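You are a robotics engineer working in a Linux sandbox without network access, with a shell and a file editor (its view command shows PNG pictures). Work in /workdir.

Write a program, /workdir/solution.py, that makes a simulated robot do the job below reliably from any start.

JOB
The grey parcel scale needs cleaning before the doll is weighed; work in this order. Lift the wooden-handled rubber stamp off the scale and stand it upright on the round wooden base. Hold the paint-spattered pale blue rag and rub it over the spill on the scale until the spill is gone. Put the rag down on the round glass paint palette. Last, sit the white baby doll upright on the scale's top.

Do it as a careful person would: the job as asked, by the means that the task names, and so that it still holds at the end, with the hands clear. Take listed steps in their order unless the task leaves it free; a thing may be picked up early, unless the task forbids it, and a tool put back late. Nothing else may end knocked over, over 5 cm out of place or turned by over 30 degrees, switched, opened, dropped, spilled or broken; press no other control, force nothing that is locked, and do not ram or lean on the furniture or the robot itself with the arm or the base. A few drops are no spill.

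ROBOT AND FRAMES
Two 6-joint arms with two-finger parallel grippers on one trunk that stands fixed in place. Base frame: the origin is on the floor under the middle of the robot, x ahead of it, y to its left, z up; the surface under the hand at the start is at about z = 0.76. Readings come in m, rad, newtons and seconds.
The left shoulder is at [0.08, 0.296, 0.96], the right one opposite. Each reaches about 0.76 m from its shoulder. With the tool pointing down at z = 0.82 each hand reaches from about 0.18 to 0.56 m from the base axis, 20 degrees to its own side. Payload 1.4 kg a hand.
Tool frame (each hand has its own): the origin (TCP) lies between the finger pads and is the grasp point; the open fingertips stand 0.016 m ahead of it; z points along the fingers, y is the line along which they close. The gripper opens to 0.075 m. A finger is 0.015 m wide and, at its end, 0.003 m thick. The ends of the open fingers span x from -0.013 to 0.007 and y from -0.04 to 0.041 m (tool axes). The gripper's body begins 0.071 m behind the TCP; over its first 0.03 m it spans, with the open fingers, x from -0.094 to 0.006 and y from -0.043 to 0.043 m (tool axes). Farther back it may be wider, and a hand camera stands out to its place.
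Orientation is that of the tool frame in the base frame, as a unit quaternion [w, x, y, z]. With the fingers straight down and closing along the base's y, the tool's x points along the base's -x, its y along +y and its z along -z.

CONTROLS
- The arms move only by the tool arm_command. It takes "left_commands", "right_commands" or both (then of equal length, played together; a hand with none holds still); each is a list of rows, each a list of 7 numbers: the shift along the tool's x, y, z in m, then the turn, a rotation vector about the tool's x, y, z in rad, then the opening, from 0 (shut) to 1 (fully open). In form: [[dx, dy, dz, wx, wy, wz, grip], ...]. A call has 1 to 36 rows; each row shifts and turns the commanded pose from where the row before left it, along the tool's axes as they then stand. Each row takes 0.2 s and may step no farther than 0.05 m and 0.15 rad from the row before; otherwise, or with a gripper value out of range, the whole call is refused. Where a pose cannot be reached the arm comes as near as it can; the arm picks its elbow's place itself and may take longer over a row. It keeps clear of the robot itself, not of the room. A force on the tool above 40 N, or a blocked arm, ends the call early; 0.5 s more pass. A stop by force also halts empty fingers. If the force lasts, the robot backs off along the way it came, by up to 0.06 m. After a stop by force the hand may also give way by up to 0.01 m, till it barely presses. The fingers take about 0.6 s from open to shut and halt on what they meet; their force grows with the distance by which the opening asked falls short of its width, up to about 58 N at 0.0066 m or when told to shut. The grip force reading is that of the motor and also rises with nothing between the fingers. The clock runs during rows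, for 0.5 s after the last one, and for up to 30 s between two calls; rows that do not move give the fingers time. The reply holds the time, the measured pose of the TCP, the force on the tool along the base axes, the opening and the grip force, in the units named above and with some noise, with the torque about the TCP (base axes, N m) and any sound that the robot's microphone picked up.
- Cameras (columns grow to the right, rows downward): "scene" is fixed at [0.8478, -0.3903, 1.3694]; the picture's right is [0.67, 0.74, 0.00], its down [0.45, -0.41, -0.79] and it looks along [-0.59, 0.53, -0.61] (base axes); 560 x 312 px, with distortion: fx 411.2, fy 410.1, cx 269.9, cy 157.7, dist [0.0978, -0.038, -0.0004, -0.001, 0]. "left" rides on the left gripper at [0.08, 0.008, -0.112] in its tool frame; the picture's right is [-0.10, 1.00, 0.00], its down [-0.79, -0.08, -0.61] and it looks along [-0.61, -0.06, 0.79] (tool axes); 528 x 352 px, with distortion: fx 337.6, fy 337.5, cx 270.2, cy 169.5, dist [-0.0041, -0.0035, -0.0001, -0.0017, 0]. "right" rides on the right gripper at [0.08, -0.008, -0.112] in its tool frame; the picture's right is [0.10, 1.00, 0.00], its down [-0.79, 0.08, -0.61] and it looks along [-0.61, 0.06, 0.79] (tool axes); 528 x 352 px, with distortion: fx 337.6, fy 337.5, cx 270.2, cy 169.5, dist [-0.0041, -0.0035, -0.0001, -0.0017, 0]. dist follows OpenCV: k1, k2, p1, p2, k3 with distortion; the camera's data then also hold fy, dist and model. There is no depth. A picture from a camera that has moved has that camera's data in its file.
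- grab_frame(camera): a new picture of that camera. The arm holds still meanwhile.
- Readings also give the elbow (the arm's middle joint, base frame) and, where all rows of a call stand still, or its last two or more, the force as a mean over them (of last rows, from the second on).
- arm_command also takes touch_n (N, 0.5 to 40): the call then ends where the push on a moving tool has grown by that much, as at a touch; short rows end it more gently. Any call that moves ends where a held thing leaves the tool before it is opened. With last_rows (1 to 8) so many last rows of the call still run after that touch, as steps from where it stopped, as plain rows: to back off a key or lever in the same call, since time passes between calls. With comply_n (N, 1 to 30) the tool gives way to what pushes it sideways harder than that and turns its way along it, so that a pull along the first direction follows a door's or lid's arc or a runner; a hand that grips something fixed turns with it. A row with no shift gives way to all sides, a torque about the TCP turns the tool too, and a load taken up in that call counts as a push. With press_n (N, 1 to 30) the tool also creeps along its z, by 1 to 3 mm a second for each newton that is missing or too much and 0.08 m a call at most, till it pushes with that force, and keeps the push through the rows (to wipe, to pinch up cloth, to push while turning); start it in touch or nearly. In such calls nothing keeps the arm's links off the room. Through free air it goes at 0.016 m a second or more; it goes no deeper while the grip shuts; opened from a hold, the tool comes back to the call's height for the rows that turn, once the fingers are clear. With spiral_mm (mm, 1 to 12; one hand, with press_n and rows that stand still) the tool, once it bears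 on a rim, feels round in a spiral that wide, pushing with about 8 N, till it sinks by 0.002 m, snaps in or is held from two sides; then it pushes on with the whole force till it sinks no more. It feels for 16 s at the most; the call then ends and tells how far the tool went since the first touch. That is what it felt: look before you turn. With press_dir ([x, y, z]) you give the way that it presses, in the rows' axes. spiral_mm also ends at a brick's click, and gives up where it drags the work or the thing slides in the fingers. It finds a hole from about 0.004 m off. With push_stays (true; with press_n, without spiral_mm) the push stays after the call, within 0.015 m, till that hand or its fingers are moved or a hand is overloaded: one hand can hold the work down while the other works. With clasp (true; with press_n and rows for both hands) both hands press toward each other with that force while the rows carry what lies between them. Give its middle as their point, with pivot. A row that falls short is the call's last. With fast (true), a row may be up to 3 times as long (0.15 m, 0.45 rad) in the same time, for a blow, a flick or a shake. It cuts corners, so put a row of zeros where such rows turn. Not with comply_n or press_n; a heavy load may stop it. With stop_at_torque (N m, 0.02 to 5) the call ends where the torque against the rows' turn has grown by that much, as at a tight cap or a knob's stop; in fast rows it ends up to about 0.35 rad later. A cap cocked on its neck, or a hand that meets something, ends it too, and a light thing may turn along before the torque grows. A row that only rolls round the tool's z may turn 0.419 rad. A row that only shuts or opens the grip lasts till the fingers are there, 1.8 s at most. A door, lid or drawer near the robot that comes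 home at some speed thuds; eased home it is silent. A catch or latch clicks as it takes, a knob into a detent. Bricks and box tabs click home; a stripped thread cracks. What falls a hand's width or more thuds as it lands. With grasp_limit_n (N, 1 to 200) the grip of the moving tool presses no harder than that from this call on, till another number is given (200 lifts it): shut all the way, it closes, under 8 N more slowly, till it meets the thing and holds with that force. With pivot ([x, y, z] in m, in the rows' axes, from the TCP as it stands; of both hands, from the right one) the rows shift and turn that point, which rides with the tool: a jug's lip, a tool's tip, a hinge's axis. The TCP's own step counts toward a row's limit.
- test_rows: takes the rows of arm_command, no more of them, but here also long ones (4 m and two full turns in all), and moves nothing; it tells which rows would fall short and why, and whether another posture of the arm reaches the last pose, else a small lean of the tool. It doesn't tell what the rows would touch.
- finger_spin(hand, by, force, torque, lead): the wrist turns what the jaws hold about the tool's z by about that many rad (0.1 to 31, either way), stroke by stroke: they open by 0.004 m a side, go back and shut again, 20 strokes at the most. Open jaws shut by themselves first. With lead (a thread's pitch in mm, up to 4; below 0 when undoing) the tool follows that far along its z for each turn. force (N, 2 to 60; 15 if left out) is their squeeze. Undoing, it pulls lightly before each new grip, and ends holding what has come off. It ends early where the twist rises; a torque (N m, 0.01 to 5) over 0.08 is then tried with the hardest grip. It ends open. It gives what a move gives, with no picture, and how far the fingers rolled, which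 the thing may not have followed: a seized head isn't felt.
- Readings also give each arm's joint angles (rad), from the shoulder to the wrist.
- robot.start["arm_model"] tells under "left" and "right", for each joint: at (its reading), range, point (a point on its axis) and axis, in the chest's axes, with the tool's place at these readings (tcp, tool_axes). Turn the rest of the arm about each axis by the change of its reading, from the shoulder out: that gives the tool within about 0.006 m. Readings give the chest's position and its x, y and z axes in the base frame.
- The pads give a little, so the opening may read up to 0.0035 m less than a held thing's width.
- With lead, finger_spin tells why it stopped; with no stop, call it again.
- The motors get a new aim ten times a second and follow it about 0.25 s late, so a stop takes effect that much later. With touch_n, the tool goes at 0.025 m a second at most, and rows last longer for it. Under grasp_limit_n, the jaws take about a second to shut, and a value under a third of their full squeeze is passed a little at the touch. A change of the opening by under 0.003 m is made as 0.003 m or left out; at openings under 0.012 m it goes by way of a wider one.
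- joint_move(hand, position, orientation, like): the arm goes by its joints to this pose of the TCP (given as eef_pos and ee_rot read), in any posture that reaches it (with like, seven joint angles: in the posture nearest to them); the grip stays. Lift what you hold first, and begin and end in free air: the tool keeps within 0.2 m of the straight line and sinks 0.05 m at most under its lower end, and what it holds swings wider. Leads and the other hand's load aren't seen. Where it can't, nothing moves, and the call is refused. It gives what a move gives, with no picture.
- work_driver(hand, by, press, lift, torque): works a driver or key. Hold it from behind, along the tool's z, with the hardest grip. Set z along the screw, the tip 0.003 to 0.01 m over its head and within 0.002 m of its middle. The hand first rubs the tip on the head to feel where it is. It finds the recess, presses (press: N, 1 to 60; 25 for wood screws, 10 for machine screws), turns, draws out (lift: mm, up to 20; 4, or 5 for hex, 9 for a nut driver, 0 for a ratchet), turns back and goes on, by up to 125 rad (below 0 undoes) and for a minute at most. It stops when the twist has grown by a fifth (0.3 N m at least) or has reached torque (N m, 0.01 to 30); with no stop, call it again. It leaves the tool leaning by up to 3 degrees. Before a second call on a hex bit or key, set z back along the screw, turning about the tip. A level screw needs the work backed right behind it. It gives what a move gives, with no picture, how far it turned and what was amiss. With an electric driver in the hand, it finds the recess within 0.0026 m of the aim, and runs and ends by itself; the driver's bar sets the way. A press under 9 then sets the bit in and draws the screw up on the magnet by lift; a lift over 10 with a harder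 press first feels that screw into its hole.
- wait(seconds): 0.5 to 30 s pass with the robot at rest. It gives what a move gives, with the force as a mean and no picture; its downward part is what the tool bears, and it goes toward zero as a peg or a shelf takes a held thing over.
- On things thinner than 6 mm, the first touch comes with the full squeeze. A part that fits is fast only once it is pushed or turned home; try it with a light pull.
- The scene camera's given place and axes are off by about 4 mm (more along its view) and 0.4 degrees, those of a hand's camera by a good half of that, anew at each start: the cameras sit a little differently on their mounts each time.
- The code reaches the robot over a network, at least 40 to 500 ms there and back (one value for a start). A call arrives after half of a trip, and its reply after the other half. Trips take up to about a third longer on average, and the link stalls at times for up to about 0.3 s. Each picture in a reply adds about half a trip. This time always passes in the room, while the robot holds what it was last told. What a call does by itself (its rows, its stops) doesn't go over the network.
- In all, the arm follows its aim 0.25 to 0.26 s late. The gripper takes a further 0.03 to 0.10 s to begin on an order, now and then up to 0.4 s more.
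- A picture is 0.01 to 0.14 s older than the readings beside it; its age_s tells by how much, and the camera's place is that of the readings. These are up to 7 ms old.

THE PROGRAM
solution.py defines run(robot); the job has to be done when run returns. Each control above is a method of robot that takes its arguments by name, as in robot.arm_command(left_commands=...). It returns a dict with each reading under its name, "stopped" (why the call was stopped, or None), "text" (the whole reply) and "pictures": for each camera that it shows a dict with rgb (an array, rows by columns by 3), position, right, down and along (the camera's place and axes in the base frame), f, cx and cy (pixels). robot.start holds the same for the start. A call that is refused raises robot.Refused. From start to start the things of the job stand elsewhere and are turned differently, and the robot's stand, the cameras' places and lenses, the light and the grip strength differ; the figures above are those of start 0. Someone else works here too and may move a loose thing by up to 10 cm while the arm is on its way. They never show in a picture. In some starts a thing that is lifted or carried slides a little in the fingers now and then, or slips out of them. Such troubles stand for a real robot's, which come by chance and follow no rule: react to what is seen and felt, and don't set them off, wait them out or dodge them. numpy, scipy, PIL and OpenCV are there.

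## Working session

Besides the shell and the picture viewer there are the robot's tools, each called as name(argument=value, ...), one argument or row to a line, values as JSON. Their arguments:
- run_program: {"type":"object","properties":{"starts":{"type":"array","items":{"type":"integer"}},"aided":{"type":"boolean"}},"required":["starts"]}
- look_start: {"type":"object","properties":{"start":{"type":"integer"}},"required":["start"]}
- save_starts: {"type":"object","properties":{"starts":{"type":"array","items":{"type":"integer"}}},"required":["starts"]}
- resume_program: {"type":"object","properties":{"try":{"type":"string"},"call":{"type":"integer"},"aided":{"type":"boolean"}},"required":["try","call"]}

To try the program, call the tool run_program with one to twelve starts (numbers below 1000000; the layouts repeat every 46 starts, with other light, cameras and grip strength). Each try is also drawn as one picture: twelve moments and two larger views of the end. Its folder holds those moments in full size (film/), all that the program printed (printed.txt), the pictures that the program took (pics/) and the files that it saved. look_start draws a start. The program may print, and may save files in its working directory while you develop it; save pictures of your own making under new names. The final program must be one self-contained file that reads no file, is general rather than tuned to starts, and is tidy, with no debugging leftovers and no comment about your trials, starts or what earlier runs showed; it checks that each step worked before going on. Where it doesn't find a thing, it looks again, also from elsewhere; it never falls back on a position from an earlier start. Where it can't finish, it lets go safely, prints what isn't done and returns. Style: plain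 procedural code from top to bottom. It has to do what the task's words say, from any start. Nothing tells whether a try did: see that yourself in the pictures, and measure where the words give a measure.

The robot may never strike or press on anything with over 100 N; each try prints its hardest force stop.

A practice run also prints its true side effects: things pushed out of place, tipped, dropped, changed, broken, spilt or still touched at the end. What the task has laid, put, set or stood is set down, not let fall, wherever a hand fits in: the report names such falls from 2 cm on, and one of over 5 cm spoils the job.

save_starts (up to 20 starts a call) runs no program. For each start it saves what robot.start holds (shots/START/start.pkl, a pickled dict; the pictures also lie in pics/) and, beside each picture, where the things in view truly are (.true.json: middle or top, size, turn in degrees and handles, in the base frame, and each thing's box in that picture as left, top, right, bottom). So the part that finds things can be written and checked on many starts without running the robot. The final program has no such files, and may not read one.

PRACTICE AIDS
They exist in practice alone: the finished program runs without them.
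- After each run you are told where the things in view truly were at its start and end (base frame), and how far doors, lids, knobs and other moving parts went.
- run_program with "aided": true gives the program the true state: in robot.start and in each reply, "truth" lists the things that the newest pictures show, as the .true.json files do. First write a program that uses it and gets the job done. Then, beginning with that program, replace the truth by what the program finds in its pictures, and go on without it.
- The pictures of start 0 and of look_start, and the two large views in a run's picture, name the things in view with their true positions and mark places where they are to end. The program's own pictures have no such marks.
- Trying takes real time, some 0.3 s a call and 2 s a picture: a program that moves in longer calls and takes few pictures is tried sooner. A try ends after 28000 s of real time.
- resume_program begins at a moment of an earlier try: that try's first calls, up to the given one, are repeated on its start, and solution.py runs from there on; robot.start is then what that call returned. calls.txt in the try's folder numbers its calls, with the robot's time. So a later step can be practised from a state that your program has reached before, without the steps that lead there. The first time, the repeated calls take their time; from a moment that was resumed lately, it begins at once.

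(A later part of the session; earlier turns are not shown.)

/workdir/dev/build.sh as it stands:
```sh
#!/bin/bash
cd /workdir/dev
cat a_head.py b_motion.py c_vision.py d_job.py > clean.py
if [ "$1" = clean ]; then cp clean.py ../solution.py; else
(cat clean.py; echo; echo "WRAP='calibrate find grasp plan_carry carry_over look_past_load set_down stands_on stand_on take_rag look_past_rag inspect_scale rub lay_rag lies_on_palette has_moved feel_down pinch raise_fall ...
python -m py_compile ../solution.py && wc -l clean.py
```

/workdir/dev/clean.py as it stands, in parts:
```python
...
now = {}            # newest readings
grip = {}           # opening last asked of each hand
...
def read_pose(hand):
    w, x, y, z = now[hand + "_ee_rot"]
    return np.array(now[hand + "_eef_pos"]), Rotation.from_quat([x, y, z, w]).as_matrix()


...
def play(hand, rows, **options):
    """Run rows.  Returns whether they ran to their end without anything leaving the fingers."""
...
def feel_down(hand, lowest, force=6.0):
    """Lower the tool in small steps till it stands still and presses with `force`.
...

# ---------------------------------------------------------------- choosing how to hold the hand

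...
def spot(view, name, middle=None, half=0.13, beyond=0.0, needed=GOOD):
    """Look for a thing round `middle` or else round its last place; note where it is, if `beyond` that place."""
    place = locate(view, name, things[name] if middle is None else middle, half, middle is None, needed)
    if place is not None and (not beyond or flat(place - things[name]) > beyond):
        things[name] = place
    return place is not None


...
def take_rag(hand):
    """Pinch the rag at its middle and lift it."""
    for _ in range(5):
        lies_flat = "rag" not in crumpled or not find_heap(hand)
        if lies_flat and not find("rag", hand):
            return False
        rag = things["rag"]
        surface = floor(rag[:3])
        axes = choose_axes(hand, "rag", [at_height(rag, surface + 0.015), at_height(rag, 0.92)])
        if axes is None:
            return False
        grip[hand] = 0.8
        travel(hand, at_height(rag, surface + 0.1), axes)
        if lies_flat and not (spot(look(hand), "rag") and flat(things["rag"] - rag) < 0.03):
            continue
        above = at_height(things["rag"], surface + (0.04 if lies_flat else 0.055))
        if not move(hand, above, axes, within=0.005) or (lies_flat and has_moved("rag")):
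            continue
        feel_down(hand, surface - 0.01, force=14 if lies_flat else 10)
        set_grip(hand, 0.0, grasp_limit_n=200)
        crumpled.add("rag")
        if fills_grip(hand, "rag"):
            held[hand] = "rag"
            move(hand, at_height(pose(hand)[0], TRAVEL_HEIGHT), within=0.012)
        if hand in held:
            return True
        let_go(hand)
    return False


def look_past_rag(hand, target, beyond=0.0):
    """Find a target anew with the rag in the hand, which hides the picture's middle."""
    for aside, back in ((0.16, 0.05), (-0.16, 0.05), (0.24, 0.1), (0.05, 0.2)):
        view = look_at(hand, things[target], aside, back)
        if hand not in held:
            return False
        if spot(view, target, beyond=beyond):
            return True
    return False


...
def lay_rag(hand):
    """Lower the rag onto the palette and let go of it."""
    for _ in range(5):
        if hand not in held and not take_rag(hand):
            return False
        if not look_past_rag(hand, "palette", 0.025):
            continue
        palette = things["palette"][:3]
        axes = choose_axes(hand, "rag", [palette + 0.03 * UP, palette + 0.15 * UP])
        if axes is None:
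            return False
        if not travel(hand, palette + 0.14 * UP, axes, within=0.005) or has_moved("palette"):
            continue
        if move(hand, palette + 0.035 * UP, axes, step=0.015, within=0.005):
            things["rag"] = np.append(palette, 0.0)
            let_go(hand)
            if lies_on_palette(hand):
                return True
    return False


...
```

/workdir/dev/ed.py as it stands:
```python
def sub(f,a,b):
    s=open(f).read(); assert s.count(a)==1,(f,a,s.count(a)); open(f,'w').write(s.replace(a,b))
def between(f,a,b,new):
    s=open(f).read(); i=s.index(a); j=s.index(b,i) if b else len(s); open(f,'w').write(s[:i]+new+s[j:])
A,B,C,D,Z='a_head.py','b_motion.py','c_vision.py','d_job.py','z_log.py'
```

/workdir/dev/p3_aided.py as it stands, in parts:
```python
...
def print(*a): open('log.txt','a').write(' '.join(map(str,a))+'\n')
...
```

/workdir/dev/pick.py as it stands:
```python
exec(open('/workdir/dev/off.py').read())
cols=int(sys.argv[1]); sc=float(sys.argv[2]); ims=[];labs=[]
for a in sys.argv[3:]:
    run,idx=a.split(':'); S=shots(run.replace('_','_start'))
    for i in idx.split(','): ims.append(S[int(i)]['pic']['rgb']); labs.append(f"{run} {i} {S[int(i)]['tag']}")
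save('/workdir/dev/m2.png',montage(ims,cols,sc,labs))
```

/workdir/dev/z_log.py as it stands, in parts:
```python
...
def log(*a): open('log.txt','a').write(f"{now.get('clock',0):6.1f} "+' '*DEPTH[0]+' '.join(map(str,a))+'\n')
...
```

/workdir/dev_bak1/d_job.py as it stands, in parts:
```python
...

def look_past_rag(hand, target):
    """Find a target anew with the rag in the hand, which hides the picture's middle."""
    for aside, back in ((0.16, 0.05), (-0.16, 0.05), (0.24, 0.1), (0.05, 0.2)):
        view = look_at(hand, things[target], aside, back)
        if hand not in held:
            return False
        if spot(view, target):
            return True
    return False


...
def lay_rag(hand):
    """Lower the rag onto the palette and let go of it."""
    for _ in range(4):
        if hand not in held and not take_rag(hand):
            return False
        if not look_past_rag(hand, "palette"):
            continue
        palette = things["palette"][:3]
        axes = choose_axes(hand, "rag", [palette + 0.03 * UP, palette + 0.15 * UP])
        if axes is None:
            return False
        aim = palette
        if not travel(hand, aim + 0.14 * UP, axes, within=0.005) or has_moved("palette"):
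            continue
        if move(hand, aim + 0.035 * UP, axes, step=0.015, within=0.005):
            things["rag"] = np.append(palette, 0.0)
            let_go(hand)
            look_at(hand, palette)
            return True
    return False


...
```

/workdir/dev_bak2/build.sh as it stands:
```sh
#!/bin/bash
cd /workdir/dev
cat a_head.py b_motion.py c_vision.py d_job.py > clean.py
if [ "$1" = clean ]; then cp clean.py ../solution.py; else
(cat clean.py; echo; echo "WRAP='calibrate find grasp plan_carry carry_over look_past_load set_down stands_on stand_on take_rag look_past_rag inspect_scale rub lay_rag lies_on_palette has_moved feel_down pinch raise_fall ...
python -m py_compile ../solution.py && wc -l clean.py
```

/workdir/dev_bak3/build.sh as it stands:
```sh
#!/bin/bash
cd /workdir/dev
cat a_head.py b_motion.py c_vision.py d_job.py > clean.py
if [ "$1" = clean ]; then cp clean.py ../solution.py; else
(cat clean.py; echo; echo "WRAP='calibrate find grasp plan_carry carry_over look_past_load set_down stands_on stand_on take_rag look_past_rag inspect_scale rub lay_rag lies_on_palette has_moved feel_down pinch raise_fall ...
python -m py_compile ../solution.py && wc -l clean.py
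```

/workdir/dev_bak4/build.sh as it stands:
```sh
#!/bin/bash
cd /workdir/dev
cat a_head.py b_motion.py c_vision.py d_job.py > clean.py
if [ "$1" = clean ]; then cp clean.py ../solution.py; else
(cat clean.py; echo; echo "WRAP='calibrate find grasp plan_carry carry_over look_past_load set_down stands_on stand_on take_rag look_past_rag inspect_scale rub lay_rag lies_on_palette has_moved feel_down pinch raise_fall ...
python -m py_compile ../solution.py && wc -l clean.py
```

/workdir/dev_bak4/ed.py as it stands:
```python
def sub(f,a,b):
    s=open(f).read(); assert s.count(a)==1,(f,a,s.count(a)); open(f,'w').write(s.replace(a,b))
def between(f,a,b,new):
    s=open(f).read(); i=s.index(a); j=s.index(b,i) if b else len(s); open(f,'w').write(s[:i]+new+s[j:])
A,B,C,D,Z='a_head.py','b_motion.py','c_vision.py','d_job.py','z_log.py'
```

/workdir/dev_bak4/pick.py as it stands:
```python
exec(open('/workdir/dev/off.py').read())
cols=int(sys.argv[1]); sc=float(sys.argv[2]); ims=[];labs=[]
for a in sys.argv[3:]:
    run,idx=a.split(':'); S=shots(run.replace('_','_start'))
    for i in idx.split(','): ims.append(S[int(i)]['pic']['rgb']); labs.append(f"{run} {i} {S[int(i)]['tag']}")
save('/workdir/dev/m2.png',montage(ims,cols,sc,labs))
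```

```bash
cd /workdir/dev; cat > /tmp/e.py <<'EOF'
exec(open('ed.py').read())
sub(B,'''# ---------------------------------------------------------------- choosing how''','''def level_fingers(hand):
    """Roll the open hand off the fingertip that it bears on, till the other one bears too."""
    last = 0.0
    for _ in range(6):
        torque = read_pose(hand)[1][:, 0] @ now[hand + "_wrist_torque"]
        if abs(torque) < 0.15 or torque * last < 0:
            return
        play(hand, [[0, 0, 0.0007, 0.025 if torque > 0 else -0.025, 0, 0, grip[hand]]])
        last = torque


# ---------------------------------------------------------------- choosing how''')
sub(D,'''        feel_down(hand, surface - 0.01, force=14 if lies_flat else 10)
''','''        feel_down(hand, surface - 0.01, force=14 if lies_flat else 10)
        level_fingers(hand)
''')
sub('build.sh','feel_down pinch','feel_down level_fingers pinch')
EOF
python /tmp/e.py; ./build.sh; python pick.py 2 1.05 030_22:0,1,18,21
```

```text
1107 clean.py
```

View /workdir/dev/m2.png

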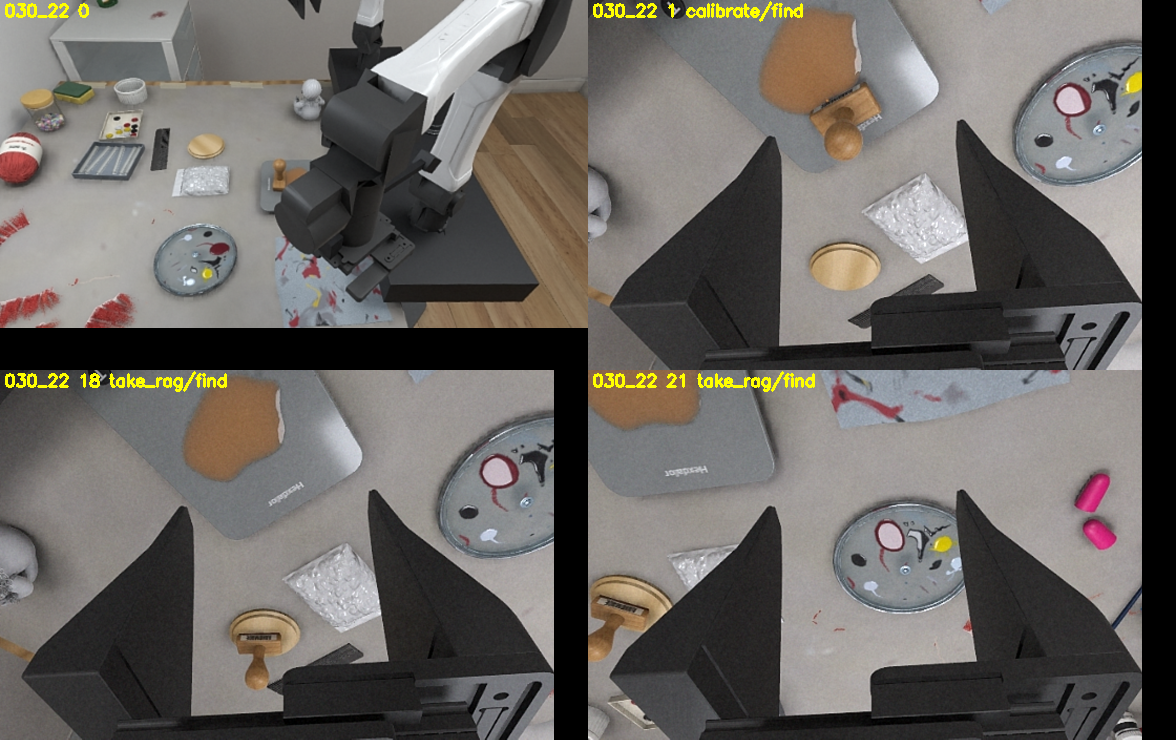

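```bash
cd /workdir; python - <<'EOF'
import glob,re,numpy as np
R=[]
for d in sorted(glob.glob('runs/01[34]_*')+glob.glob('runs/029_*')+glob.glob('runs/030_*')):
    L=open(d+'/log.txt').read().split('\n')
    i=next(k for k,l in enumerate(L) if '> rub' in l)
    g=lambda l: np.array(eval(re.search(r'(left|right) (\[.*?\])',l).group(2)))
    right=g([l for l in L[:i] if 'spot scale' in l][-1]); left=g(next(l for l in L[i:] if 'spot scale' in l))
    true=np.array([0.28+0.05*round((right[0]-0.28)/0.05),0.07+0.05*round((right[1]-0.07)/0.05)])
    R.append(np.r_[right[:2]-true,left[:2]-true,right[3],left[3]]*1e3)
R=np.array(R); print(len(R)); print('mean',R.mean(0).round(1)); print('sd',R.std(0).round(1)); print('max',abs(R).max(0).round(1))
print('left-right',np.sort(np.linalg.norm(R[:,2:4]-R[:,:2],axis=1)).round())
print(np.corrcoef(R[:,0],R[:,2])[0,1],np.corrcoef(R[:,1],R[:,3])[0,1])
EOF
```

```text
46
mean [  2.7  -3.6   2.    1.  542.2   5.5]
sd [   6.     5.5    7.     6.  1765.5   11.5]
max [  13.   17.   23.   15. 6271.   44.]
left-right [ 2.  2.  2.  3.  3.  3.  3.  3.  4.  4.  5.  5.  5.  5.  5.  5.  6.  6.
  6.  6.  6.  6.  6.  7.  7.  7.  7.  7.  7.  8.  8.  8.  8.  8.  8.  8.
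  8.  9.  9.  9. 10. 10. 10. 12. 13. 20.]
0.7633631851694651 0.7906755484287449
```

```bash
cd /workdir/dev; cat > /tmp/e.py <<'EOF'
exec(open('ed.py').read())
sub(D,'def look_past_rag(hand, target, beyond=0.0):','def look_past_rag(hand, target):')
sub(D,'if spot(view, target, beyond=beyond):','if spot(view, target, beyond=0.025):')
sub(D,'look_past_rag(hand, "palette", 0.025)','look_past_rag(hand, "palette")')
EOF
python /tmp/e.py; ./build.sh
```

```text
1107 clean.py
```

run_program(
  starts=[29,75,121,68,2807,2822,2824,2813],
  aided=true,
)

```text
start 29: the program ran to its end; ended at 283 s after 180 calls; force stops 0; side effects: none; picture: runs/033_start29/film.png
truly, at the start (base frame, m): rubber stamp middle [0.35, 0.156, 0.817], turned 78.0 degrees; display base top [0.489, -0.112, 0.771], turned 79.0 degrees; paint rag middle [0.253, 0.408, 0.761], its own corners [[0.143, 0.501, 0.761], [0.158, 0.304, 0.761], [0.356, 0.318, 0.761], [0.341, 0.515, 0.761]], 100% lying open; glass lid palette middle [0.451, 0.383, 0.768], turned -85.0 degrees; baby doll middle [0.317, 0.0, 0.795], turned 82.0 degrees; parcel scale pan top [0.298, 0.17, 0.778], turned -90.0 degrees; doll head middle [0.315, 0.0, 0.86], turned to -0.0 degrees (shut 0.0, open 90.0); doll right arm middle [0.304, 0.037, 0.805], turned to -0.0 degrees (shut 0.0, open 60.0); doll left arm middle [0.294, -0.032, 0.805], turned to -0.0 degrees (shut 0.0, open 60.0); doll right leg middle [0.29, 0.03, 0.771], turned to -0.0 degrees (shut 0.0, open 80.0); doll left leg middle [0.283, -0.021, 0.771], turned to -0.0 degrees (shut 0.0, open 80.0); parcel scale tare button middle [0.194, 0.115, 0.779], slid to -0.0 (shut 0.0, open 0.002); parcel scale middle [0.28, 0.17, 0.769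], turned -90.0 degrees; silicone finger cap middle [0.448, 0.557, 0.767], turned 161.0 degrees; display base middle [0.489, -0.112, 0.766], turned 79.0 degrees; moss bag middle [0.529, 0.14, 0.77]
truly, at the end (base frame, m): rubber stamp middle [0.483, -0.117, 0.811], turned 62.0 degrees; display base top [0.489, -0.112, 0.771], turned 80.0 degrees; paint rag middle [0.429, 0.398, 0.785], its own corners [[0.452, 0.414, 0.775], [0.398, 0.347, 0.771], [0.433, 0.416, 0.775], [0.485, 0.42, 0.774]], 29% lying open; glass lid palette middle [0.451, 0.383, 0.768], turned -85.0 degrees; baby doll middle [0.304, 0.18, 0.813], turned 95.0 degrees; doll right arm middle [0.282, 0.212, 0.823], turned to -0.0 degrees (shut 0.0, open 60.0); doll head middle [0.302, 0.179, 0.878], turned to 0.1 degrees (shut 0.0, open 90.0); doll right leg middle [0.27, 0.202, 0.789], turned to 0.0 degrees (shut 0.0, open 80.0); silicone finger cap middle [0.448, 0.557, 0.767], turned 161.0 degrees; parcel scale middle [0.28, 0.17, 0.769], turned -90.0 degrees; silicone finger cap middle [0.5, 0.573, 0.767], turned -137.0 degrees; parcel scale tare button middle [0.194, 0.115, 0.779], slid to -0.0 (shut 0.0, open 0.002); silicone finger cap middle [0.53, 0.651, 0.767], turned -161.0 degrees
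truly, parts that move: doll head turns from 0 (shut) to 90 (open) degrees: -0 at the start, -0 to 0.1 on the way, 0.1 at the end; doll right arm turns from 0 (shut) to 60 (open) degrees: -0 at the start, -0 to -0 on the way, -0 at the end; doll left arm turns from 0 (shut) to 60 (open) degrees: -0 at the start, -0 to -0 on the way, -0 at the end; doll right leg turns from 0 (shut) to 80 (open) degrees: -0 at the start, -0 to -0 on the way, 0 at the end; doll left leg turns from 0 (shut) to 80 (open) degrees: -0 at the start, -0 to -0 on the way, 0 at the end; parcel scale tare button slides from 0 (shut) to 2 (open) mm: -0 at the start, -0 to -0 on the way, -0 at the end; glue gun trigger turns from 0 (shut) to 17 (open) degrees: -0 at the start, -0 to -0 on the way, -0 at the end
Done: find the things
Done: stand the stamp on the wooden base
Done: wipe the spill off the scale
Done: put the rag on the palette
Done: sit the doll on the scale

start 75: the program ran to its end; ended at 241 s after 192 calls; force stops 0; side effects: none; picture: runs/033_start75/film.png
truly, at the start (base frame, m): rubber stamp middle [0.35, 0.156, 0.817], turned 78.0 degrees; display base top [0.489, -0.112, 0.771], turned 79.0 degrees; paint rag middle [0.253, 0.408, 0.761], its own corners [[0.143, 0.501, 0.761], [0.158, 0.304, 0.761], [0.356, 0.318, 0.761], [0.341, 0.515, 0.761]], 100% lying open; glass lid palette middle [0.451, 0.383, 0.768], turned -85.0 degrees; baby doll middle [0.317, 0.0, 0.795], turned 82.0 degrees; parcel scale pan top [0.298, 0.17, 0.778], turned -90.0 degrees; doll head middle [0.315, 0.0, 0.86], turned to 0.0 degrees (shut 0.0, open 90.0); doll left arm middle [0.294, -0.032, 0.805], turned to -0.0 degrees (shut 0.0, open 60.0); doll right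 arm middle [0.304, 0.037, 0.805], turned to -0.0 degrees (shut 0.0, open 60.0); doll left leg middle [0.283, -0.021, 0.771], turned to -0.0 degrees (shut 0.0, open 80.0); doll right leg middle [0.29, 0.03, 0.771], turned to 0.0 degrees (shut 0.0, open 80.0); parcel scale middle [0.28, 0.17, 0.769], turned -90.0 degrees; parcel scale tare button middle [0.194, 0.115, 0.779], slid to -0.0 (shut 0.0, open 0.002); display base middle [0.489, -0.112, 0.766], turned 79.0 degrees; moss bag middle [0.529, 0.14, 0.77]; silicone finger cap middle [0.448, 0.557, 0.767], turned 161.0 degrees
truly, at the end (base frame, m): rubber stamp middle [0.483, -0.117, 0.811], turned 62.0 degrees; display base top [0.489, -0.112, 0.771], turned 80.0 degrees; paint rag middle [0.439, 0.358, 0.784], its own corners [[0.492, 0.429, 0.773], [0.399, 0.394, 0.774], [0.479, 0.338, 0.773], [0.492, 0.388, 0.775]], 26% lying open; glass lid palette middle [0.451, 0.383, 0.768], turned -85.0 degrees; baby doll middle [0.304, 0.178, 0.813], turned 95.0 degrees; parcel scale pan top [0.298, 0.17, 0.778], turned -90.0 degrees; doll right arm middle [0.283, 0.211, 0.823], turned to -0.0 degrees (shut 0.0, open 60.0); doll head middle [0.302, 0.178, 0.878], turned to 0.0 degrees (shut 0.0, open 90.0); silicone finger cap middle [0.448, 0.557, 0.767], turned 161.0 degrees; doll right leg middle [0.271, 0.201, 0.789], turned to 0.0 degrees (shut 0.0, open 80.0); parcel scale middle [0.28, 0.17, 0.769], turned -90.0 degrees; doll left arm middle [0.289, 0.142, 0.823], turned to -0.0 degrees (shut 0.0, open 60.0); silicone finger cap middle [0.5, 0.573, 0.767], turned -137.0 degrees; silicone finger cap middle [0.53, 0.651, 0.767], turned -161.0 degrees
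truly, parts that move: doll head turns from 0 (shut) to 90 (open) degrees: 0 at the start, 0 to 0 on the way, 0 at the end; doll left arm turns from 0 (shut) to 60 (open) degrees: -0 at the start, -0 to -0 on the way, -0 at the end; doll right arm turns from 0 (shut) to 60 (open) degrees: -0 at the start, -0 to -0 on the way, -0 at the end; doll left leg turns from 0 (shut) to 80 (open) degrees: -0 at the start, -0 to -0 on the way, 0 at the end; doll right leg turns from 0 (shut) to 80 (open) degrees: 0 at the start, 0 to 0 on the way, 0 at the end; parcel scale tare button slides from 0 (shut) to 2 (open) mm: -0 at the start, -0 to -0 on the way, -0 at the end; glue gun trigger turns from 0 (shut) to 17 (open) degrees: -0 at the start, -0 to -0 on the way, -0 at the end
Done: find the things
Done: stand the stamp on the wooden base
Done: wipe the spill off the scale
Done: put the rag on the palette
Done: sit the doll on the scale

start 121: the program ran to its end; ended at 317 s after 232 calls; force stops 0; side effects: none; picture: runs/033_start121/film.png
truly, at the start (base frame, m): rubber stamp middle [0.35, 0.156, 0.817], turned 78.0 degrees; display base top [0.489, -0.112, 0.771], turned 79.0 degrees; paint rag middle [0.253, 0.408, 0.761], its own corners [[0.143, 0.501, 0.761], [0.158, 0.304, 0.761], [0.356, 0.318, 0.761], [0.341, 0.515, 0.761]], 100% lying open; glass lid palette middle [0.451, 0.383, 0.768], turned -85.0 degrees; baby doll middle [0.317, 0.0, 0.795], turned 82.0 degrees; parcel scale pan top [0.298, 0.17, 0.778], turned -90.0 degrees; doll head middle [0.315, 0.0, 0.86], turned to 0.0 degrees (shut 0.0, open 90.0); doll right arm middle [0.304, 0.037, 0.805], turned to -0.0 degrees (shut 0.0, open 60.0); doll left arm middle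 [0.294, -0.032, 0.805], turned to -0.0 degrees (shut 0.0, open 60.0); doll right leg middle [0.29, 0.03, 0.771], turned to 0.0 degrees (shut 0.0, open 80.0); doll left leg middle [0.283, -0.021, 0.771], turned to 0.0 degrees (shut 0.0, open 80.0); parcel scale tare button middle [0.194, 0.115, 0.779], slid to -0.0 (shut 0.0, open 0.002); parcel scale middle [0.28, 0.17, 0.769], turned -90.0 degrees; display base middle [0.489, -0.112, 0.766], turned 79.0 degrees; moss bag middle [0.529, 0.14, 0.77]; silicone finger cap middle [0.448, 0.557, 0.767], turned 161.0 degrees
truly, at the end (base frame, m): rubber stamp middle [0.497, -0.111, 0.811], turned 62.0 degrees; paint rag middle [0.444, 0.4, 0.786], its own corners [[0.495, 0.396, 0.774], [0.432, 0.366, 0.78], [0.428, 0.404, 0.775], [0.492, 0.437, 0.771]], 21% lying open; glass lid palette middle [0.451, 0.383, 0.768], turned -85.0 degrees; baby doll middle [0.312, 0.189, 0.813], turned 100.0 degrees; parcel scale pan top [0.298, 0.17, 0.778], turned -90.0 degrees; doll head middle [0.31, 0.189, 0.878], turned to -4.4 degrees (shut 0.0, open 90.0); silicone finger cap middle [0.448, 0.557, 0.767], turned 161.0 degrees; doll left arm middle [0.301, 0.152, 0.823], turned to -0.0 degrees (shut 0.0, open 60.0); parcel scale middle [0.28, 0.17, 0.769], turned -90.0 degrees; doll left leg middle [0.286, 0.159, 0.789], turned to 0.0 degrees (shut 0.0, open 80.0); silicone finger cap middle [0.5, 0.573, 0.767], turned -137.0 degrees; parcel scale tare button middle [0.194, 0.115, 0.779], slid to -0.0 (shut 0.0, open 0.002); silicone finger cap middle [0.53, 0.651, 0.767], turned -161.0 degrees
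truly, parts that move: doll head turns from 0 (shut) to 90 (open) degrees: 0 at the start, -5.1 to 0 on the way, -4.4 at the end; doll right arm turns from 0 (shut) to 60 (open) degrees: -0 at the start, -0 to -0 on the way, -0 at the end; doll left arm turns from 0 (shut) to 60 (open) degrees: -0 at the start, -0 to -0 on the way, -0 at the end; doll right leg turns from 0 (shut) to 80 (open) degrees: 0 at the start, 0 to 0 on the way, -0 at the end; doll left leg turns from 0 (shut) to 80 (open) degrees: 0 at the start, 0 to 0 on the way, 0 at the end; parcel scale tare button slides from 0 (shut) to 2 (open) mm: -0 at the start, -0 to -0 on the way, -0 at the end; glue gun trigger turns from 0 (shut) to 17 (open) degrees: -0 at the start, -0 to -0 on the way, -0 at the end; glue gun stand turns from 70 (shut) to 0 (open) degrees: 0 at the start, 0 to 0 on the way, 0 at the end
Done: find the things
Done: stand the stamp on the wooden base
Done: wipe the spill off the scale
Done: put the rag on the palette
Done: sit the doll on the scale

start 68: the program ran to its end; ended at 269 s after 182 calls; force stops 0; side effects: none; picture: runs/033_start68/film.png
truly, at the start (base frame, m): rubber stamp middle [0.343, 0.119, 0.817], turned -97.0 degrees; display base top [0.546, -0.043, 0.771], turned -42.0 degrees; paint rag middle [0.253, 0.358, 0.761], its own corners [[0.143, 0.451, 0.761], [0.158, 0.254, 0.761], [0.356, 0.268, 0.761], [0.341, 0.465, 0.761]], 100% lying open; glass lid palette middle [0.52, 0.313, 0.768], turned 87.0 degrees; baby doll middle [0.244, -0.174, 0.795], turned -171.0 degrees; parcel scale pan top [0.298, 0.12, 0.778], turned -90.0 degrees; doll head middle [0.244, -0.176, 0.86], turned to -0.0 degrees (shut 0.0,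 open 90.0); doll left arm middle [0.281, -0.187, 0.805], turned to -0.0 degrees (shut 0.0, open 60.0); parcel scale tare button middle [0.194, 0.065, 0.779], slid to -0.0 (shut 0.0, open 0.002); doll right arm middle [0.213, -0.198, 0.805], turned to -0.0 degrees (shut 0.0, open 60.0); parcel scale middle [0.28, 0.12, 0.769], turned -90.0 degrees; doll left leg middle [0.274, -0.201, 0.771], turned to -0.0 degrees (shut 0.0, open 80.0); doll right leg middle [0.224, -0.209, 0.771], turned to 0.0 degrees (shut 0.0, open 80.0); moss bag middle [0.529, 0.09, 0.77]; display base middle [0.546, -0.043, 0.766], turned -42.0 degrees; silicone finger cap middle [0.448, 0.507, 0.767], turned 161.0 degrees
truly, at the end (base frame, m): rubber stamp middle [0.546, -0.049, 0.811], turned -126.0 degrees; paint rag middle [0.518, 0.292, 0.786], its own corners [[0.553, 0.284, 0.781], [0.465, 0.285, 0.772], [0.466, 0.305, 0.775], [0.541, 0.328, 0.776]], 22% lying open; glass lid palette middle [0.52, 0.313, 0.768], turned 87.0 degrees; baby doll middle [0.297, 0.12, 0.813], turned -142.0 degrees; parcel scale pan top [0.298, 0.12, 0.778], turned -90.0 degrees; silicone finger cap middle [0.448, 0.507, 0.767], turned 161.0 degrees; doll head middle [0.298, 0.119, 0.878], turned to -0.1 degrees (shut 0.0, open 90.0); silicone finger cap middle [0.5, 0.523, 0.767], turned -137.0 degrees; doll left arm middle [0.335, 0.127, 0.823], turned to -0.0 degrees (shut 0.0, open 60.0); parcel scale middle [0.28, 0.12, 0.769], turned -90.0 degrees; doll left leg middle [0.336, 0.112, 0.789], turned to 0.0 degrees (shut 0.0, open 80.0); silicone finger cap middle [0.53, 0.601, 0.767], turned -161.0 degrees; parcel scale tare button middle [0.194, 0.065, 0.779], slid to -0.0 (shut 0.0, open 0.002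); glue gun trigger middle [0.563, 0.649, 0.777], turned to -0.0 degrees (shut 0.0, open 17.0)
truly, parts that move: doll head turns from 0 (shut) to 90 (open) degrees: -0 at the start, -0.1 to -0 on the way, -0.1 at the end; doll left arm turns from 0 (shut) to 60 (open) degrees: -0 at the start, -0 to -0 on the way, -0 at the end; parcel scale tare button slides from 0 (shut) to 2 (open) mm: -0 at the start, -0 to -0 on the way, -0 at the end; doll right arm turns from 0 (shut) to 60 (open) degrees: -0 at the start, -0 to -0 on the way, -0 at the end; doll left leg turns from 0 (shut) to 80 (open) degrees: -0 at the start, -0 to -0 on the way, 0 at the end; doll right leg turns from 0 (shut) to 80 (open) degrees: 0 at the start, 0 to 0 on the way, 0 at the end; glue gun trigger turns from 0 (shut) to 17 (open) degrees: -0 at the start, -0 to -0 on the way, -0 at the end
Done: find the things
Done: stand the stamp on the wooden base
Done: wipe the spill off the scale
Done: put the rag on the palette
Done: sit the doll on the scale

start 2807: the program ran to its end; ended at 274 s after 185 calls; force stops 0; side effects: none; picture: runs/033_start2807/film.png
truly, at the start (base frame, m): rubber stamp middle [0.347, 0.186, 0.817], turned -154.0 degrees; display base top [0.509, -0.013, 0.771], turned 155.0 degrees; paint rag middle [0.253, 0.408, 0.761], its own corners [[0.143, 0.501, 0.761], [0.158, 0.304, 0.761], [0.356, 0.318, 0.761], [0.341, 0.515, 0.761]], 100% lying open; glass lid palette middle [0.486, 0.399, 0.768], turned 27.0 degrees; baby doll middle [0.287, -0.097, 0.795], turned 143.0 degrees; parcel scale pan top [0.298, 0.17, 0.778], turned -90.0 degrees; doll head middle [0.286, -0.099, 0.86], turned to 0.0 degrees (shut 0.0, open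 90.0); doll right arm middle [0.248, -0.091, 0.805], turned to -0.0 degrees (shut 0.0, open 60.0); parcel scale tare button middle [0.194, 0.115, 0.779], slid to -0.0 (shut 0.0, open 0.002); doll left arm middle [0.304, -0.133, 0.805], turned to -0.0 degrees (shut 0.0, open 60.0); doll right leg middle [0.248, -0.106, 0.771], turned to 0.0 degrees (shut 0.0, open 80.0); parcel scale middle [0.28, 0.17, 0.769], turned -90.0 degrees; doll left leg middle [0.289, -0.137, 0.771], turned to 0.0 degrees (shut 0.0, open 80.0); display base middle [0.509, -0.013, 0.766], turned 155.0 degrees; moss bag middle [0.529, 0.14, 0.77]; silicone finger cap middle [0.448, 0.557, 0.767], turned 161.0 degrees
truly, at the end (base frame, m): rubber stamp middle [0.509, -0.012, 0.811], turned 180.0 degrees; display base top [0.509, -0.013, 0.771], turned 155.0 degrees; paint rag middle [0.495, 0.409, 0.787], its own corners [[0.483, 0.437, 0.775], [0.492, 0.4, 0.778], [0.474, 0.333, 0.771], [0.483, 0.47, 0.771]], 21% lying open; glass lid palette middle [0.486, 0.399, 0.768], turned 27.0 degrees; baby doll middle [0.302, 0.177, 0.813], turned 165.0 degrees; parcel scale pan top [0.298, 0.17, 0.778], turned -90.0 degrees; doll head middle [0.301, 0.176, 0.878], turned to -0.1 degrees (shut 0.0, open 90.0); doll right arm middle [0.264, 0.169, 0.823], turned to -0.0 degrees (shut 0.0, open 60.0); silicone finger cap middle [0.448, 0.557, 0.767], turned 161.0 degrees; doll left arm middle [0.331, 0.151, 0.823], turned to -0.0 degrees (shut 0.0, open 60.0); parcel scale middle [0.28, 0.17, 0.769], turned -90.0 degrees; doll left leg middle [0.319, 0.141, 0.789], turned to 0.0 degrees (shut 0.0, open 80.0); silicone finger cap middle [0.5, 0.573, 0.767], turned -137.0 degrees; parcel scale tare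 button middle [0.194, 0.115, 0.779], slid to -0.0 (shut 0.0, open 0.002); silicone finger cap middle [0.53, 0.651, 0.767], turned -161.0 degrees
truly, parts that move: doll head turns from 0 (shut) to 90 (open) degrees: 0 at the start, -0.1 to 0 on the way, -0.1 at the end; doll right arm turns from 0 (shut) to 60 (open) degrees: -0 at the start, -0 to -0 on the way, -0 at the end; parcel scale tare button slides from 0 (shut) to 2 (open) mm: -0 at the start, -0 to -0 on the way, -0 at the end; doll left arm turns from 0 (shut) to 60 (open) degrees: -0 at the start, -0 to -0 on the way, -0 at the end; doll right leg turns from 0 (shut) to 80 (open) degrees: 0 at the start, 0 to 0 on the way, 0 at the end; doll left leg turns from 0 (shut) to 80 (open) degrees: 0 at the start, 0 to 0 on the way, 0 at the end; loaded glue stick slides from 0 (shut) to 110 (open) mm: 0 at the start, 0 to 0 on the way, 0 at the end
Done: find the things
Done: stand the stamp on the wooden base
Done: wipe the spill off the scale
Done: put the rag on the palette
Done: sit the doll on the scale

start 2822: the program ran to its end; ended at 280 s after 185 calls; force stops 0; side effects: none; picture: runs/033_start2822/film.png
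truly, at the start (base frame, m): rubber stamp middle [0.348, 0.17, 0.817], turned -90.0 degrees; display base top [0.449, -0.116, 0.771], turned 121.0 degrees; paint rag middle [0.253, 0.408, 0.761], its own corners [[0.143, 0.501, 0.761], [0.158, 0.304, 0.761], [0.356, 0.318, 0.761], [0.341, 0.515, 0.761]], 100% lying open; glass lid palette middle [0.487, 0.415, 0.768], turned 167.0 degrees; baby doll middle [0.29, -0.023, 0.795], turned 32.0 degrees; parcel scale pan top [0.298, 0.17, 0.778], turned -90.0 degrees; doll head middle [0.289, -0.021, 0.86], turned to -0.0 degrees (shut 0.0, open 90.0); doll left arm middle [0.251, -0.025, 0.805], turned to -0.0 degrees (shut 0.0, open 60.0); doll right arm middle [0.31, 0.011, 0.805], turned to -0.0 degrees (shut 0.0, open 60.0); doll left leg middle [0.252, -0.01, 0.771], turned to -0.0 degrees (shut 0.0, open 80.0); doll right leg middle [0.295, 0.017, 0.771], turned to -0.0 degrees (shut 0.0, open 80.0); parcel scale tare button middle [0.194, 0.115, 0.779], slid to -0.0 (shut 0.0, open 0.002); parcel scale middle [0.28, 0.17, 0.769], turned -90.0 degrees; silicone finger cap middle [0.448, 0.557, 0.767], turned 161.0 degrees; display base middle [0.449, -0.116, 0.766], turned 121.0 degrees; silicone finger cap middle [0.5, 0.573, 0.767], turned -137.0 degrees
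truly, at the end (base frame, m): rubber stamp middle [0.457, -0.114, 0.811], turned -104.0 degrees; display base top [0.449, -0.116, 0.771], turned 121.0 degrees; paint rag middle [0.484, 0.403, 0.786], its own corners [[0.525, 0.426, 0.775], [0.451, 0.376, 0.777], [0.454, 0.436, 0.775], [0.528, 0.458, 0.772]], 23% lying open; glass lid palette middle [0.487, 0.415, 0.768], turned 167.0 degrees; baby doll middle [0.304, 0.18, 0.813], turned 49.0 degrees; doll right arm middle [0.313, 0.218, 0.823], turned to -0.0 degrees (shut 0.0, open 60.0); doll head middle [0.302, 0.181, 0.878], turned to -4.6 degrees (shut 0.0, open 90.0); doll right leg middle [0.297, 0.219, 0.789], turned to -0.0 degrees (shut 0.0, open 80.0); doll left arm middle [0.267, 0.165, 0.823], turned to -0.0 degrees (shut 0.0, open 60.0); doll left leg middle [0.263, 0.181, 0.789], turned to -0.0 degrees (shut 0.0, open 80.0); silicone finger cap middle [0.448, 0.557, 0.767], turned 161.0 degrees; parcel scale middle [0.28, 0.17, 0.769], turned -90.0 degrees; silicone finger cap middle [0.5, 0.573, 0.767], turned -137.0 degrees; silicone finger cap middle [0.53, 0.651, 0.767], turned -161.0 degrees
truly, parts that move: doll head turns from 0 (shut) to 90 (open) degrees: -0 at the start, -4.6 to -0 on the way, -4.6 at the end; doll left arm turns from 0 (shut) to 60 (open) degrees: -0 at the start, -0 to -0 on the way, -0 at the end; doll right arm turns from 0 (shut) to 60 (open) degrees: -0 at the start, -0 to -0 on the way, -0 at the end; doll left leg turns from 0 (shut) to 80 (open) degrees: -0 at the start, -0 to -0 on the way, -0 at the end; doll right leg turns from 0 (shut) to 80 (open) degrees: -0 at the start, -0 to -0 on the way, -0 at the end; parcel scale tare button slides from 0 (shut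) to 2 (open) mm: -0 at the start, -0 to -0 on the way, -0 at the end; glue gun trigger turns from 0 (shut) to 17 (open) degrees: -0 at the start, -0 to -0 on the way, -0 at the end; glue gun stand turns from 70 (shut) to 0 (open) degrees: 0 at the start, 0 to 0 on the way, 0 at the end
Done: find the things
Done: stand the stamp on the wooden base
Done: wipe the spill off the scale
Done: put the rag on the palette
Done: sit the doll on the scale

start 2824: the program ran to its end; ended at 236 s after 181 calls; force stops 0; side effects: none; picture: runs/033_start2824/film.png
truly, at the start (base frame, m): rubber stamp middle [0.347, 0.159, 0.817], turned -106.0 degrees; display base top [0.516, -0.058, 0.771], turned -72.0 degrees; paint rag middle [0.253, 0.408, 0.761], its own corners [[0.143, 0.501, 0.761], [0.158, 0.304, 0.761], [0.356, 0.318, 0.761], [0.341, 0.515, 0.761]], 100% lying open; glass lid palette middle [0.491, 0.389, 0.768], turned 122.0 degrees; baby doll middle [0.377, -0.168, 0.795], turned -44.0 degrees; parcel scale pan top [0.298, 0.17, 0.778], turned -90.0 degrees; doll left arm middle [0.365, -0.131, 0.805], turned to -0.0 degrees (shut 0.0, open 60.0); doll head middle [0.378, -0.167, 0.86], turned to -0.0 degrees (shut 0.0, open 90.0); parcel scale tare button middle [0.194, 0.115, 0.779], slid to -0.0 (shut 0.0, open 0.002); doll left leg middle [0.38, -0.128, 0.771], turned to -0.0 degrees (shut 0.0, open 80.0); parcel scale middle [0.28, 0.17, 0.769], turned -90.0 degrees; doll right arm middle [0.415, -0.179, 0.805], turned to -0.0 degrees (shut 0.0, open 60.0); doll right leg middle [0.417, -0.164, 0.771], turned to -0.0 degrees (shut 0.0, open 80.0); moss bag middle [0.529, 0.14, 0.77]; glue trimming middle [0.602, 0.238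, 0.761], its own corners [[0.588, 0.25, 0.761], [0.603, 0.232, 0.761], [0.614, 0.23, 0.761], [0.616, 0.237, 0.761]], 100% lying open; display base middle [0.516, -0.058, 0.766], turned -72.0 degrees
truly, at the end (base frame, m): rubber stamp middle [0.508, -0.062, 0.811], turned -169.0 degrees; display base top [0.516, -0.058, 0.771], turned -72.0 degrees; paint rag middle [0.469, 0.374, 0.787], its own corners [[0.489, 0.358, 0.775], [0.441, 0.406, 0.773], [0.481, 0.412, 0.776], [0.522, 0.356, 0.775]], 27% lying open; glass lid palette middle [0.491, 0.389, 0.768], turned 122.0 degrees; baby doll middle [0.302, 0.175, 0.813], turned -3.0 degrees; doll left arm middle [0.268, 0.195, 0.823], turned to -0.0 degrees (shut 0.0, open 60.0); doll head middle [0.302, 0.177, 0.878], turned to -0.1 degrees (shut 0.0, open 90.0); doll left leg middle [0.278, 0.207, 0.789], turned to 0.0 degrees (shut 0.0, open 80.0); doll right arm middle [0.338, 0.191, 0.823], turned to -0.0 degrees (shut 0.0, open 60.0); silicone finger cap middle [0.448, 0.557, 0.767], turned 161.0 degrees; doll right leg middle [0.329, 0.204, 0.789], turned to 0.0 degrees (shut 0.0, open 80.0); parcel scale middle [0.28, 0.17, 0.769], turned -90.0 degrees; silicone finger cap middle [0.5, 0.573, 0.767], turned -137.0 degrees; silicone finger cap middle [0.53, 0.651, 0.767], turned -161.0 degrees
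truly, parts that move: doll left arm turns from 0 (shut) to 60 (open) degrees: -0 at the start, -0 to -0 on the way, -0 at the end; doll head turns from 0 (shut) to 90 (open) degrees: -0 at the start, -0.1 to -0 on the way, -0.1 at the end; parcel scale tare button slides from 0 (shut) to 2 (open) mm: -0 at the start, -0 to -0 on the way, -0 at the end; doll left leg turns from 0 (shut) to 80 (open) degrees: -0 at the start, -0 to -0 on the way, 0 at the end; doll right arm turns from 0 (shut) to 60 (open) degrees: -0 at the start, -0 to -0 on the way, -0 at the end; doll right leg turns from 0 (shut) to 80 (open) degrees: -0 at the start, -0 to -0 on the way, 0 at the end
Done: find the things
Done: stand the stamp on the wooden base
Done: wipe the spill off the scale
Done: put the rag on the palette
Done: sit the doll on the scale

start 2813: the program ran to its end; ended at 284 s after 181 calls; force stops 0; side effects: none; picture: runs/033_start2813/film.png
truly, at the start (base frame, m): rubber stamp middle [0.509, 0.059, 0.817], turned 3.0 degrees; display base top [0.555, -0.183, 0.771], turned -66.0 degrees; paint rag middle [0.403, 0.308, 0.761], its own corners [[0.293, 0.401, 0.761], [0.308, 0.204, 0.761], [0.506, 0.218, 0.761], [0.491, 0.415, 0.761]], 100% lying open; glass lid palette middle [0.641, 0.302, 0.768], turned 89.0 degrees; baby doll middle [0.325, -0.243, 0.795], turned -10.0 degrees; parcel scale pan top [0.448, 0.07, 0.778], turned -90.0 degrees; doll head middle [0.325, -0.241, 0.86], turned to -0.0 degrees (shut 0.0, open 90.0); doll left arm middle [0.294, -0.219, 0.805], turned to -0.0 degrees (shut 0.0, open 60.0); doll right arm middle [0.362, -0.231, 0.805], turned to -0.0 degrees (shut 0.0, open 60.0); doll left leg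 middle [0.305, -0.208, 0.771], turned to -0.0 degrees (shut 0.0, open 80.0); parcel scale tare button middle [0.344, 0.015, 0.779], slid to -0.0 (shut 0.0, open 0.002); doll right leg middle [0.355, -0.217, 0.771], turned to 0.0 degrees (shut 0.0, open 80.0); parcel scale middle [0.43, 0.07, 0.769], turned -90.0 degrees; display base middle [0.555, -0.183, 0.766], turned -66.0 degrees; silicone finger cap middle [0.598, 0.457, 0.767], turned 161.0 degrees
truly, at the end (base frame, m): rubber stamp middle [0.554, -0.182, 0.811], turned -23.0 degrees; display base top [0.555, -0.183, 0.771], turned -66.0 degrees; paint rag middle [0.652, 0.3, 0.788], its own corners [[0.59, 0.321, 0.774], [0.638, 0.296, 0.782], [0.69, 0.276, 0.776], [0.741, 0.318, 0.761]], 29% lying open; glass lid palette middle [0.641, 0.302, 0.768], turned 89.0 degrees; baby doll middle [0.455, 0.074, 0.813], turned 27.0 degrees; parcel scale pan top [0.448, 0.07, 0.778], turned -90.0 degrees; silicone finger cap middle [0.598, 0.457, 0.767], turned 161.0 degrees; doll left arm middle [0.416, 0.074, 0.823], turned to -0.0 degrees (shut 0.0, open 60.0); doll head middle [0.454, 0.076, 0.878], turned to -2.0 degrees (shut 0.0, open 90.0); doll right arm middle [0.477, 0.106, 0.823], turned to -0.0 degrees (shut 0.0, open 60.0); doll right leg middle [0.463, 0.113, 0.789], turned to -0.0 degrees (shut 0.0, open 80.0); display base middle [0.555, -0.183, 0.766], turned -66.0 degrees
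truly, parts that move: doll head turns from 0 (shut) to 90 (open) degrees: -0 at the start, -2 to -0 on the way, -2 at the end; doll left arm turns from 0 (shut) to 60 (open) degrees: -0 at the start, -0 to -0 on the way, -0 at the end; doll right arm turns from 0 (shut) to 60 (open) degrees: -0 at the start, -0 to -0 on the way, -0 at the end; doll left leg turns from 0 (shut) to 80 (open) degrees: -0 at the start, -0 to -0 on the way, 0 at the end; parcel scale tare button slides from 0 (shut) to 2 (open) mm: -0 at the start, -0 to -0 on the way, -0 at the end; doll right leg turns from 0 (shut) to 80 (open) degrees: 0 at the start, 0 to 0 on the way, -0 at the end; glue gun trigger turns from 0 (shut) to 17 (open) degrees: -0 at the start, -0 to -0 on the way, -0 at the end
Done: find the things
Done: stand the stamp on the wooden base
Done: wipe the spill off the scale
Done: put the rag on the palette
Done: sit the doll on the scale
```

```bash
cd /workdir; for d in runs/033_*; do echo "== $d: $(grep '< inspect_scale' $d/log.txt | sed -E 's/.*inspect_scale (<\([0-9]+|\[\]|\[\[|None).*/\1/' | tr '\n' ' ')"; grep -E 'STOP|SOUND|MISS|False|level_fingers|< take_rag' $d/log.txt | grep -v 'has_moved False' | cut -c1-130; done; sed -n '/> stand_on right doll/,$p' runs/033_start121/log.txt | cut -c1-200 | grep -v -E '> (find|has_moved|feel_down)|< find'
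```

```text
== runs/033_start121: <(6052 <(6208 <(649 [] 
   6.6 MISS doll #0 scene  r [0] other 0.53 shift None err None 0.5s
  25.7  MISS doll #4 right  r [0] other 0.26 shift None err None 0.5s
  27.9  MISS doll #5 right  r [0] other 0.28 shift None err None 1.6s
 100.4  > level_fingers left
 102.9  < level_fingers None tcp [0.254, 0.416, 0.783] op 0.0598 0.1 Fz 17.9
 111.2 < take_rag True tcp [0.256, 0.413, 0.946] op 0.0022 53.7 Fz -2.5
 130.7 < rub False tcp [0.296, 0.172, 0.825] op 0.0022 54.1 Fz 2.2
== runs/033_start2807: <(5889 [] 
 108.3  > level_fingers left
 110.3  < level_fingers None tcp [0.23, 0.419, 0.783] op 0.0598 0.0 Fz 14.7
 119.0 < take_rag True tcp [0.235, 0.419, 0.944] op 0.0024 9.1 Fz -3.6
 134.9   MISS scale #21 left  r [0] other 0.31 shift None err None 0.4s
== runs/033_start2813: <(5593 [] 
 122.0  > level_fingers left
 123.1  < level_fingers None tcp [0.402, 0.303, 0.778] op 0.0599 0.0 Fz 16.7
 129.2 < take_rag True tcp [0.403, 0.302, 0.945] op 0.0022 54.9 Fz -2.8
== runs/033_start2822: <(6182 [] 
 123.7  > level_fingers left
 124.7  < level_fingers None tcp [0.252, 0.416, 0.782] op 0.0601 0.0 Fz 15.0
 133.9 < take_rag True tcp [0.254, 0.417, 0.945] op 0.0022 55.1 Fz -2.1
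== runs/033_start2824: <(6051 [] 
  94.0  > level_fingers left
  95.7  < level_fingers None tcp [0.257, 0.406, 0.78] op 0.0597 0.0 Fz 15.1
 104.0 < take_rag True tcp [0.262, 0.403, 0.946] op 0.0023 9.6 Fz 0.5
== runs/033_start29: <(6105 [] 
 112.6  > level_fingers left
 116.9  < level_fingers None tcp [0.253, 0.42, 0.785] op 0.0598 0.1 Fz 15.5
 126.0 < take_rag True tcp [0.256, 0.42, 0.944] op 0.0026 8.1 Fz -2.5
== runs/033_start68: <(5857 [] 
   7.3 MISS scale #0 scene  r [0] other 0.43 shift None err None 1.2s
   7.3 MISS base #0 scene  r [0] other 0.36 shift None err None 0.2s
   7.3 MISS doll #0 scene  r [0] other 0.54 shift None err None 0.8s
  33.1  MISS doll #5 right  r [0] other 0.2 shift None err None 0.9s
  35.7  MISS doll #6 right  r [0] other 0.36 shift None err None 0.5s
  38.2  MISS doll #7 right  r [0] other 0.34 shift None err None 1.7s
  41.5  MISS doll #8 right  r [0] other 0.31 shift None err None 0.6s
  75.5     MISS base #19 scene  r [0] other 0.06 shift None err None 0.1s
  80.6    MISS base #20 scene  r [0] other 0.13 shift None err None 0.2s
 119.4  > level_fingers left
 120.4  < level_fingers None tcp [0.253, 0.36, 0.782] op 0.0598 0.1 Fz 17.9
 129.2 < take_rag True tcp [0.257, 0.36, 0.944] op 0.0025 6.1 Fz -2.5
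 246.8    MISS scale #41 scene  r [0] other 0.28 shift None err None 0.4s
== runs/033_start75: <(6118 [] 
  95.8  > level_fingers left
  99.0  < level_fingers None tcp [0.243, 0.419, 0.784] op 0.0601 0.1 Fz 15.6
 107.3 < take_rag True tcp [0.246, 0.42, 0.945] op 0.0028 6.7 Fz -0.9
 259.1 > stand_on right doll scale 0.035
 263.3   spot scale #38 right [0.279, 0.178, 0.778, -0.005] r [0.82] other 0.07 shift [-2  5 -3] err [-1  8  9] 0.5s
 265.4   spot doll #39 right [0.312, 0.008, 0.86, 0.0] r [0.73] other None shift [0 0 0] err [-3  8  0] 0.6s
 265.4  > plan_carry right doll scale
 265.4  < plan_carry (0.489,<(3, 3)>) tcp [0.263, -0.046, 0.97] op 0.0749 0.0 Fz 1.2
 265.4  > grasp right doll <(3, 3)>
 268.0   spot doll #40 right [0.315, 0.011, 0.861, 0.0] r [0.94] other None shift [2 2 1] err [ 0 11  1] 0.7s
 271.1   spot doll #41 right [0.312, 0.012, 0.85, -0.0] r [0.57] other None shift [ -2   2 -11] err [ -3  12 -10] 0.8s
 272.9   spot doll #42 right [0.314, 0.013, 0.859, 0.0] r [0.77] other None shift [2 1 9] err [-1 13 -1] 0.9s
 275.6   spot doll #43 right [0.319, 0.017, 0.855, 0.0] r [0.72] other 0.38 shift [ 5  3 -3] err [ 4 17 -5] 0.8s
 278.9   spot doll #44 right [0.325, 0.026, 0.857, -0.0] r [0.68] other 0.68 shift [6 9 1] err [10 26 -3] 1.0s
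 281.7   spot doll #45 right [0.31, 0.012, 0.862, -0.0] r [0.76] other 0.55 shift [-15 -14   5] err [-5 12  2] 0.9s
 284.8   spot doll #46 right [0.31, 0.012, 0.862, 0.0] r [0.64] other 0.57 shift [-1  0  1] err [-5 12  2] 0.9s
 287.6  < grasp True tcp [0.308, 0.009, 0.858] op 0.0547 25.8 Fz 0.0 rubber stamp:[0.497, -0.111, 0.811] tilt 0 baby doll:[0.317, 0.0, 0.796] tilt 1
 287.6  > carry_over right scale 0.489 [-0.004, 0.001, -0.002]
 289.8   > look_past_load right scale 0.489 0.900
 291.0    spot scale #47 right [0.277, 0.186, 0.775, 6.263] r [0.72] other 0.17 shift [-2  8 -2] err [-3 16  6] 0.5s
 291.0     spot scale #48 scene [0.281, 0.177, 0.778, -0.006] r [0.64] other 0.25 shift [ 2 -1  0] err [1 7 9] 0.5s
 291.0    < has_moved False 
 291.0   < look_past_load True tcp [0.287, 0.01, 0.9] op 0.0547 26.7 Fz 1.0
 295.8    spot scale #49 scene [0.295, 0.177, 0.778, 0.002] r [0.44] other 0.24 shift [16 -1  0] err [15  7  9] 0.5s
 295.8   < has_moved False 
 295.8  < carry_over True tcp [0.292, 0.179, 0.902] op 0.0547 27.1 Fz -2.4 rubber stamp:[0.497, -0.111, 0.811] tilt 0 baby doll:[0.308, 0.177, 0.823] tilt 9
 295.8  > set_down right
 305.5   < feel_down True tcp [0.302, 0.199, 0.893] op 0.0547 27.0 Fz 7.4
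 308.8  < set_down None tcp [0.28, 0.155, 0.931] op 0.0746 0.1 Fz -0.5 rubber stamp:[0.497, -0.111, 0.811] tilt 0 baby doll:[0.312, 0.189, 0.813] tilt 0
 308.8  > stands_on right doll scale 0.035
 311.2    spot scale #50 right [0.279, 0.178, 0.778, -0.003] r [0.74] other 0.14 shift [0 0 0] err [-1  8  9] 0.5s
 311.2   spot doll #50 right [0.311, 0.201, 0.878, -0.0] r [0.86] other 0.27 shift [  9   2 -15] err [ 1 12  0] 0.5s
 311.2  < stands_on True tcp [0.22, 0.044, 0.979] op 0.0746 0.3 Fz 0.4
 311.2 < stand_on True tcp [0.22, 0.044, 0.979] op 0.0746 0.3 Fz 0.4
 316.6 END
```

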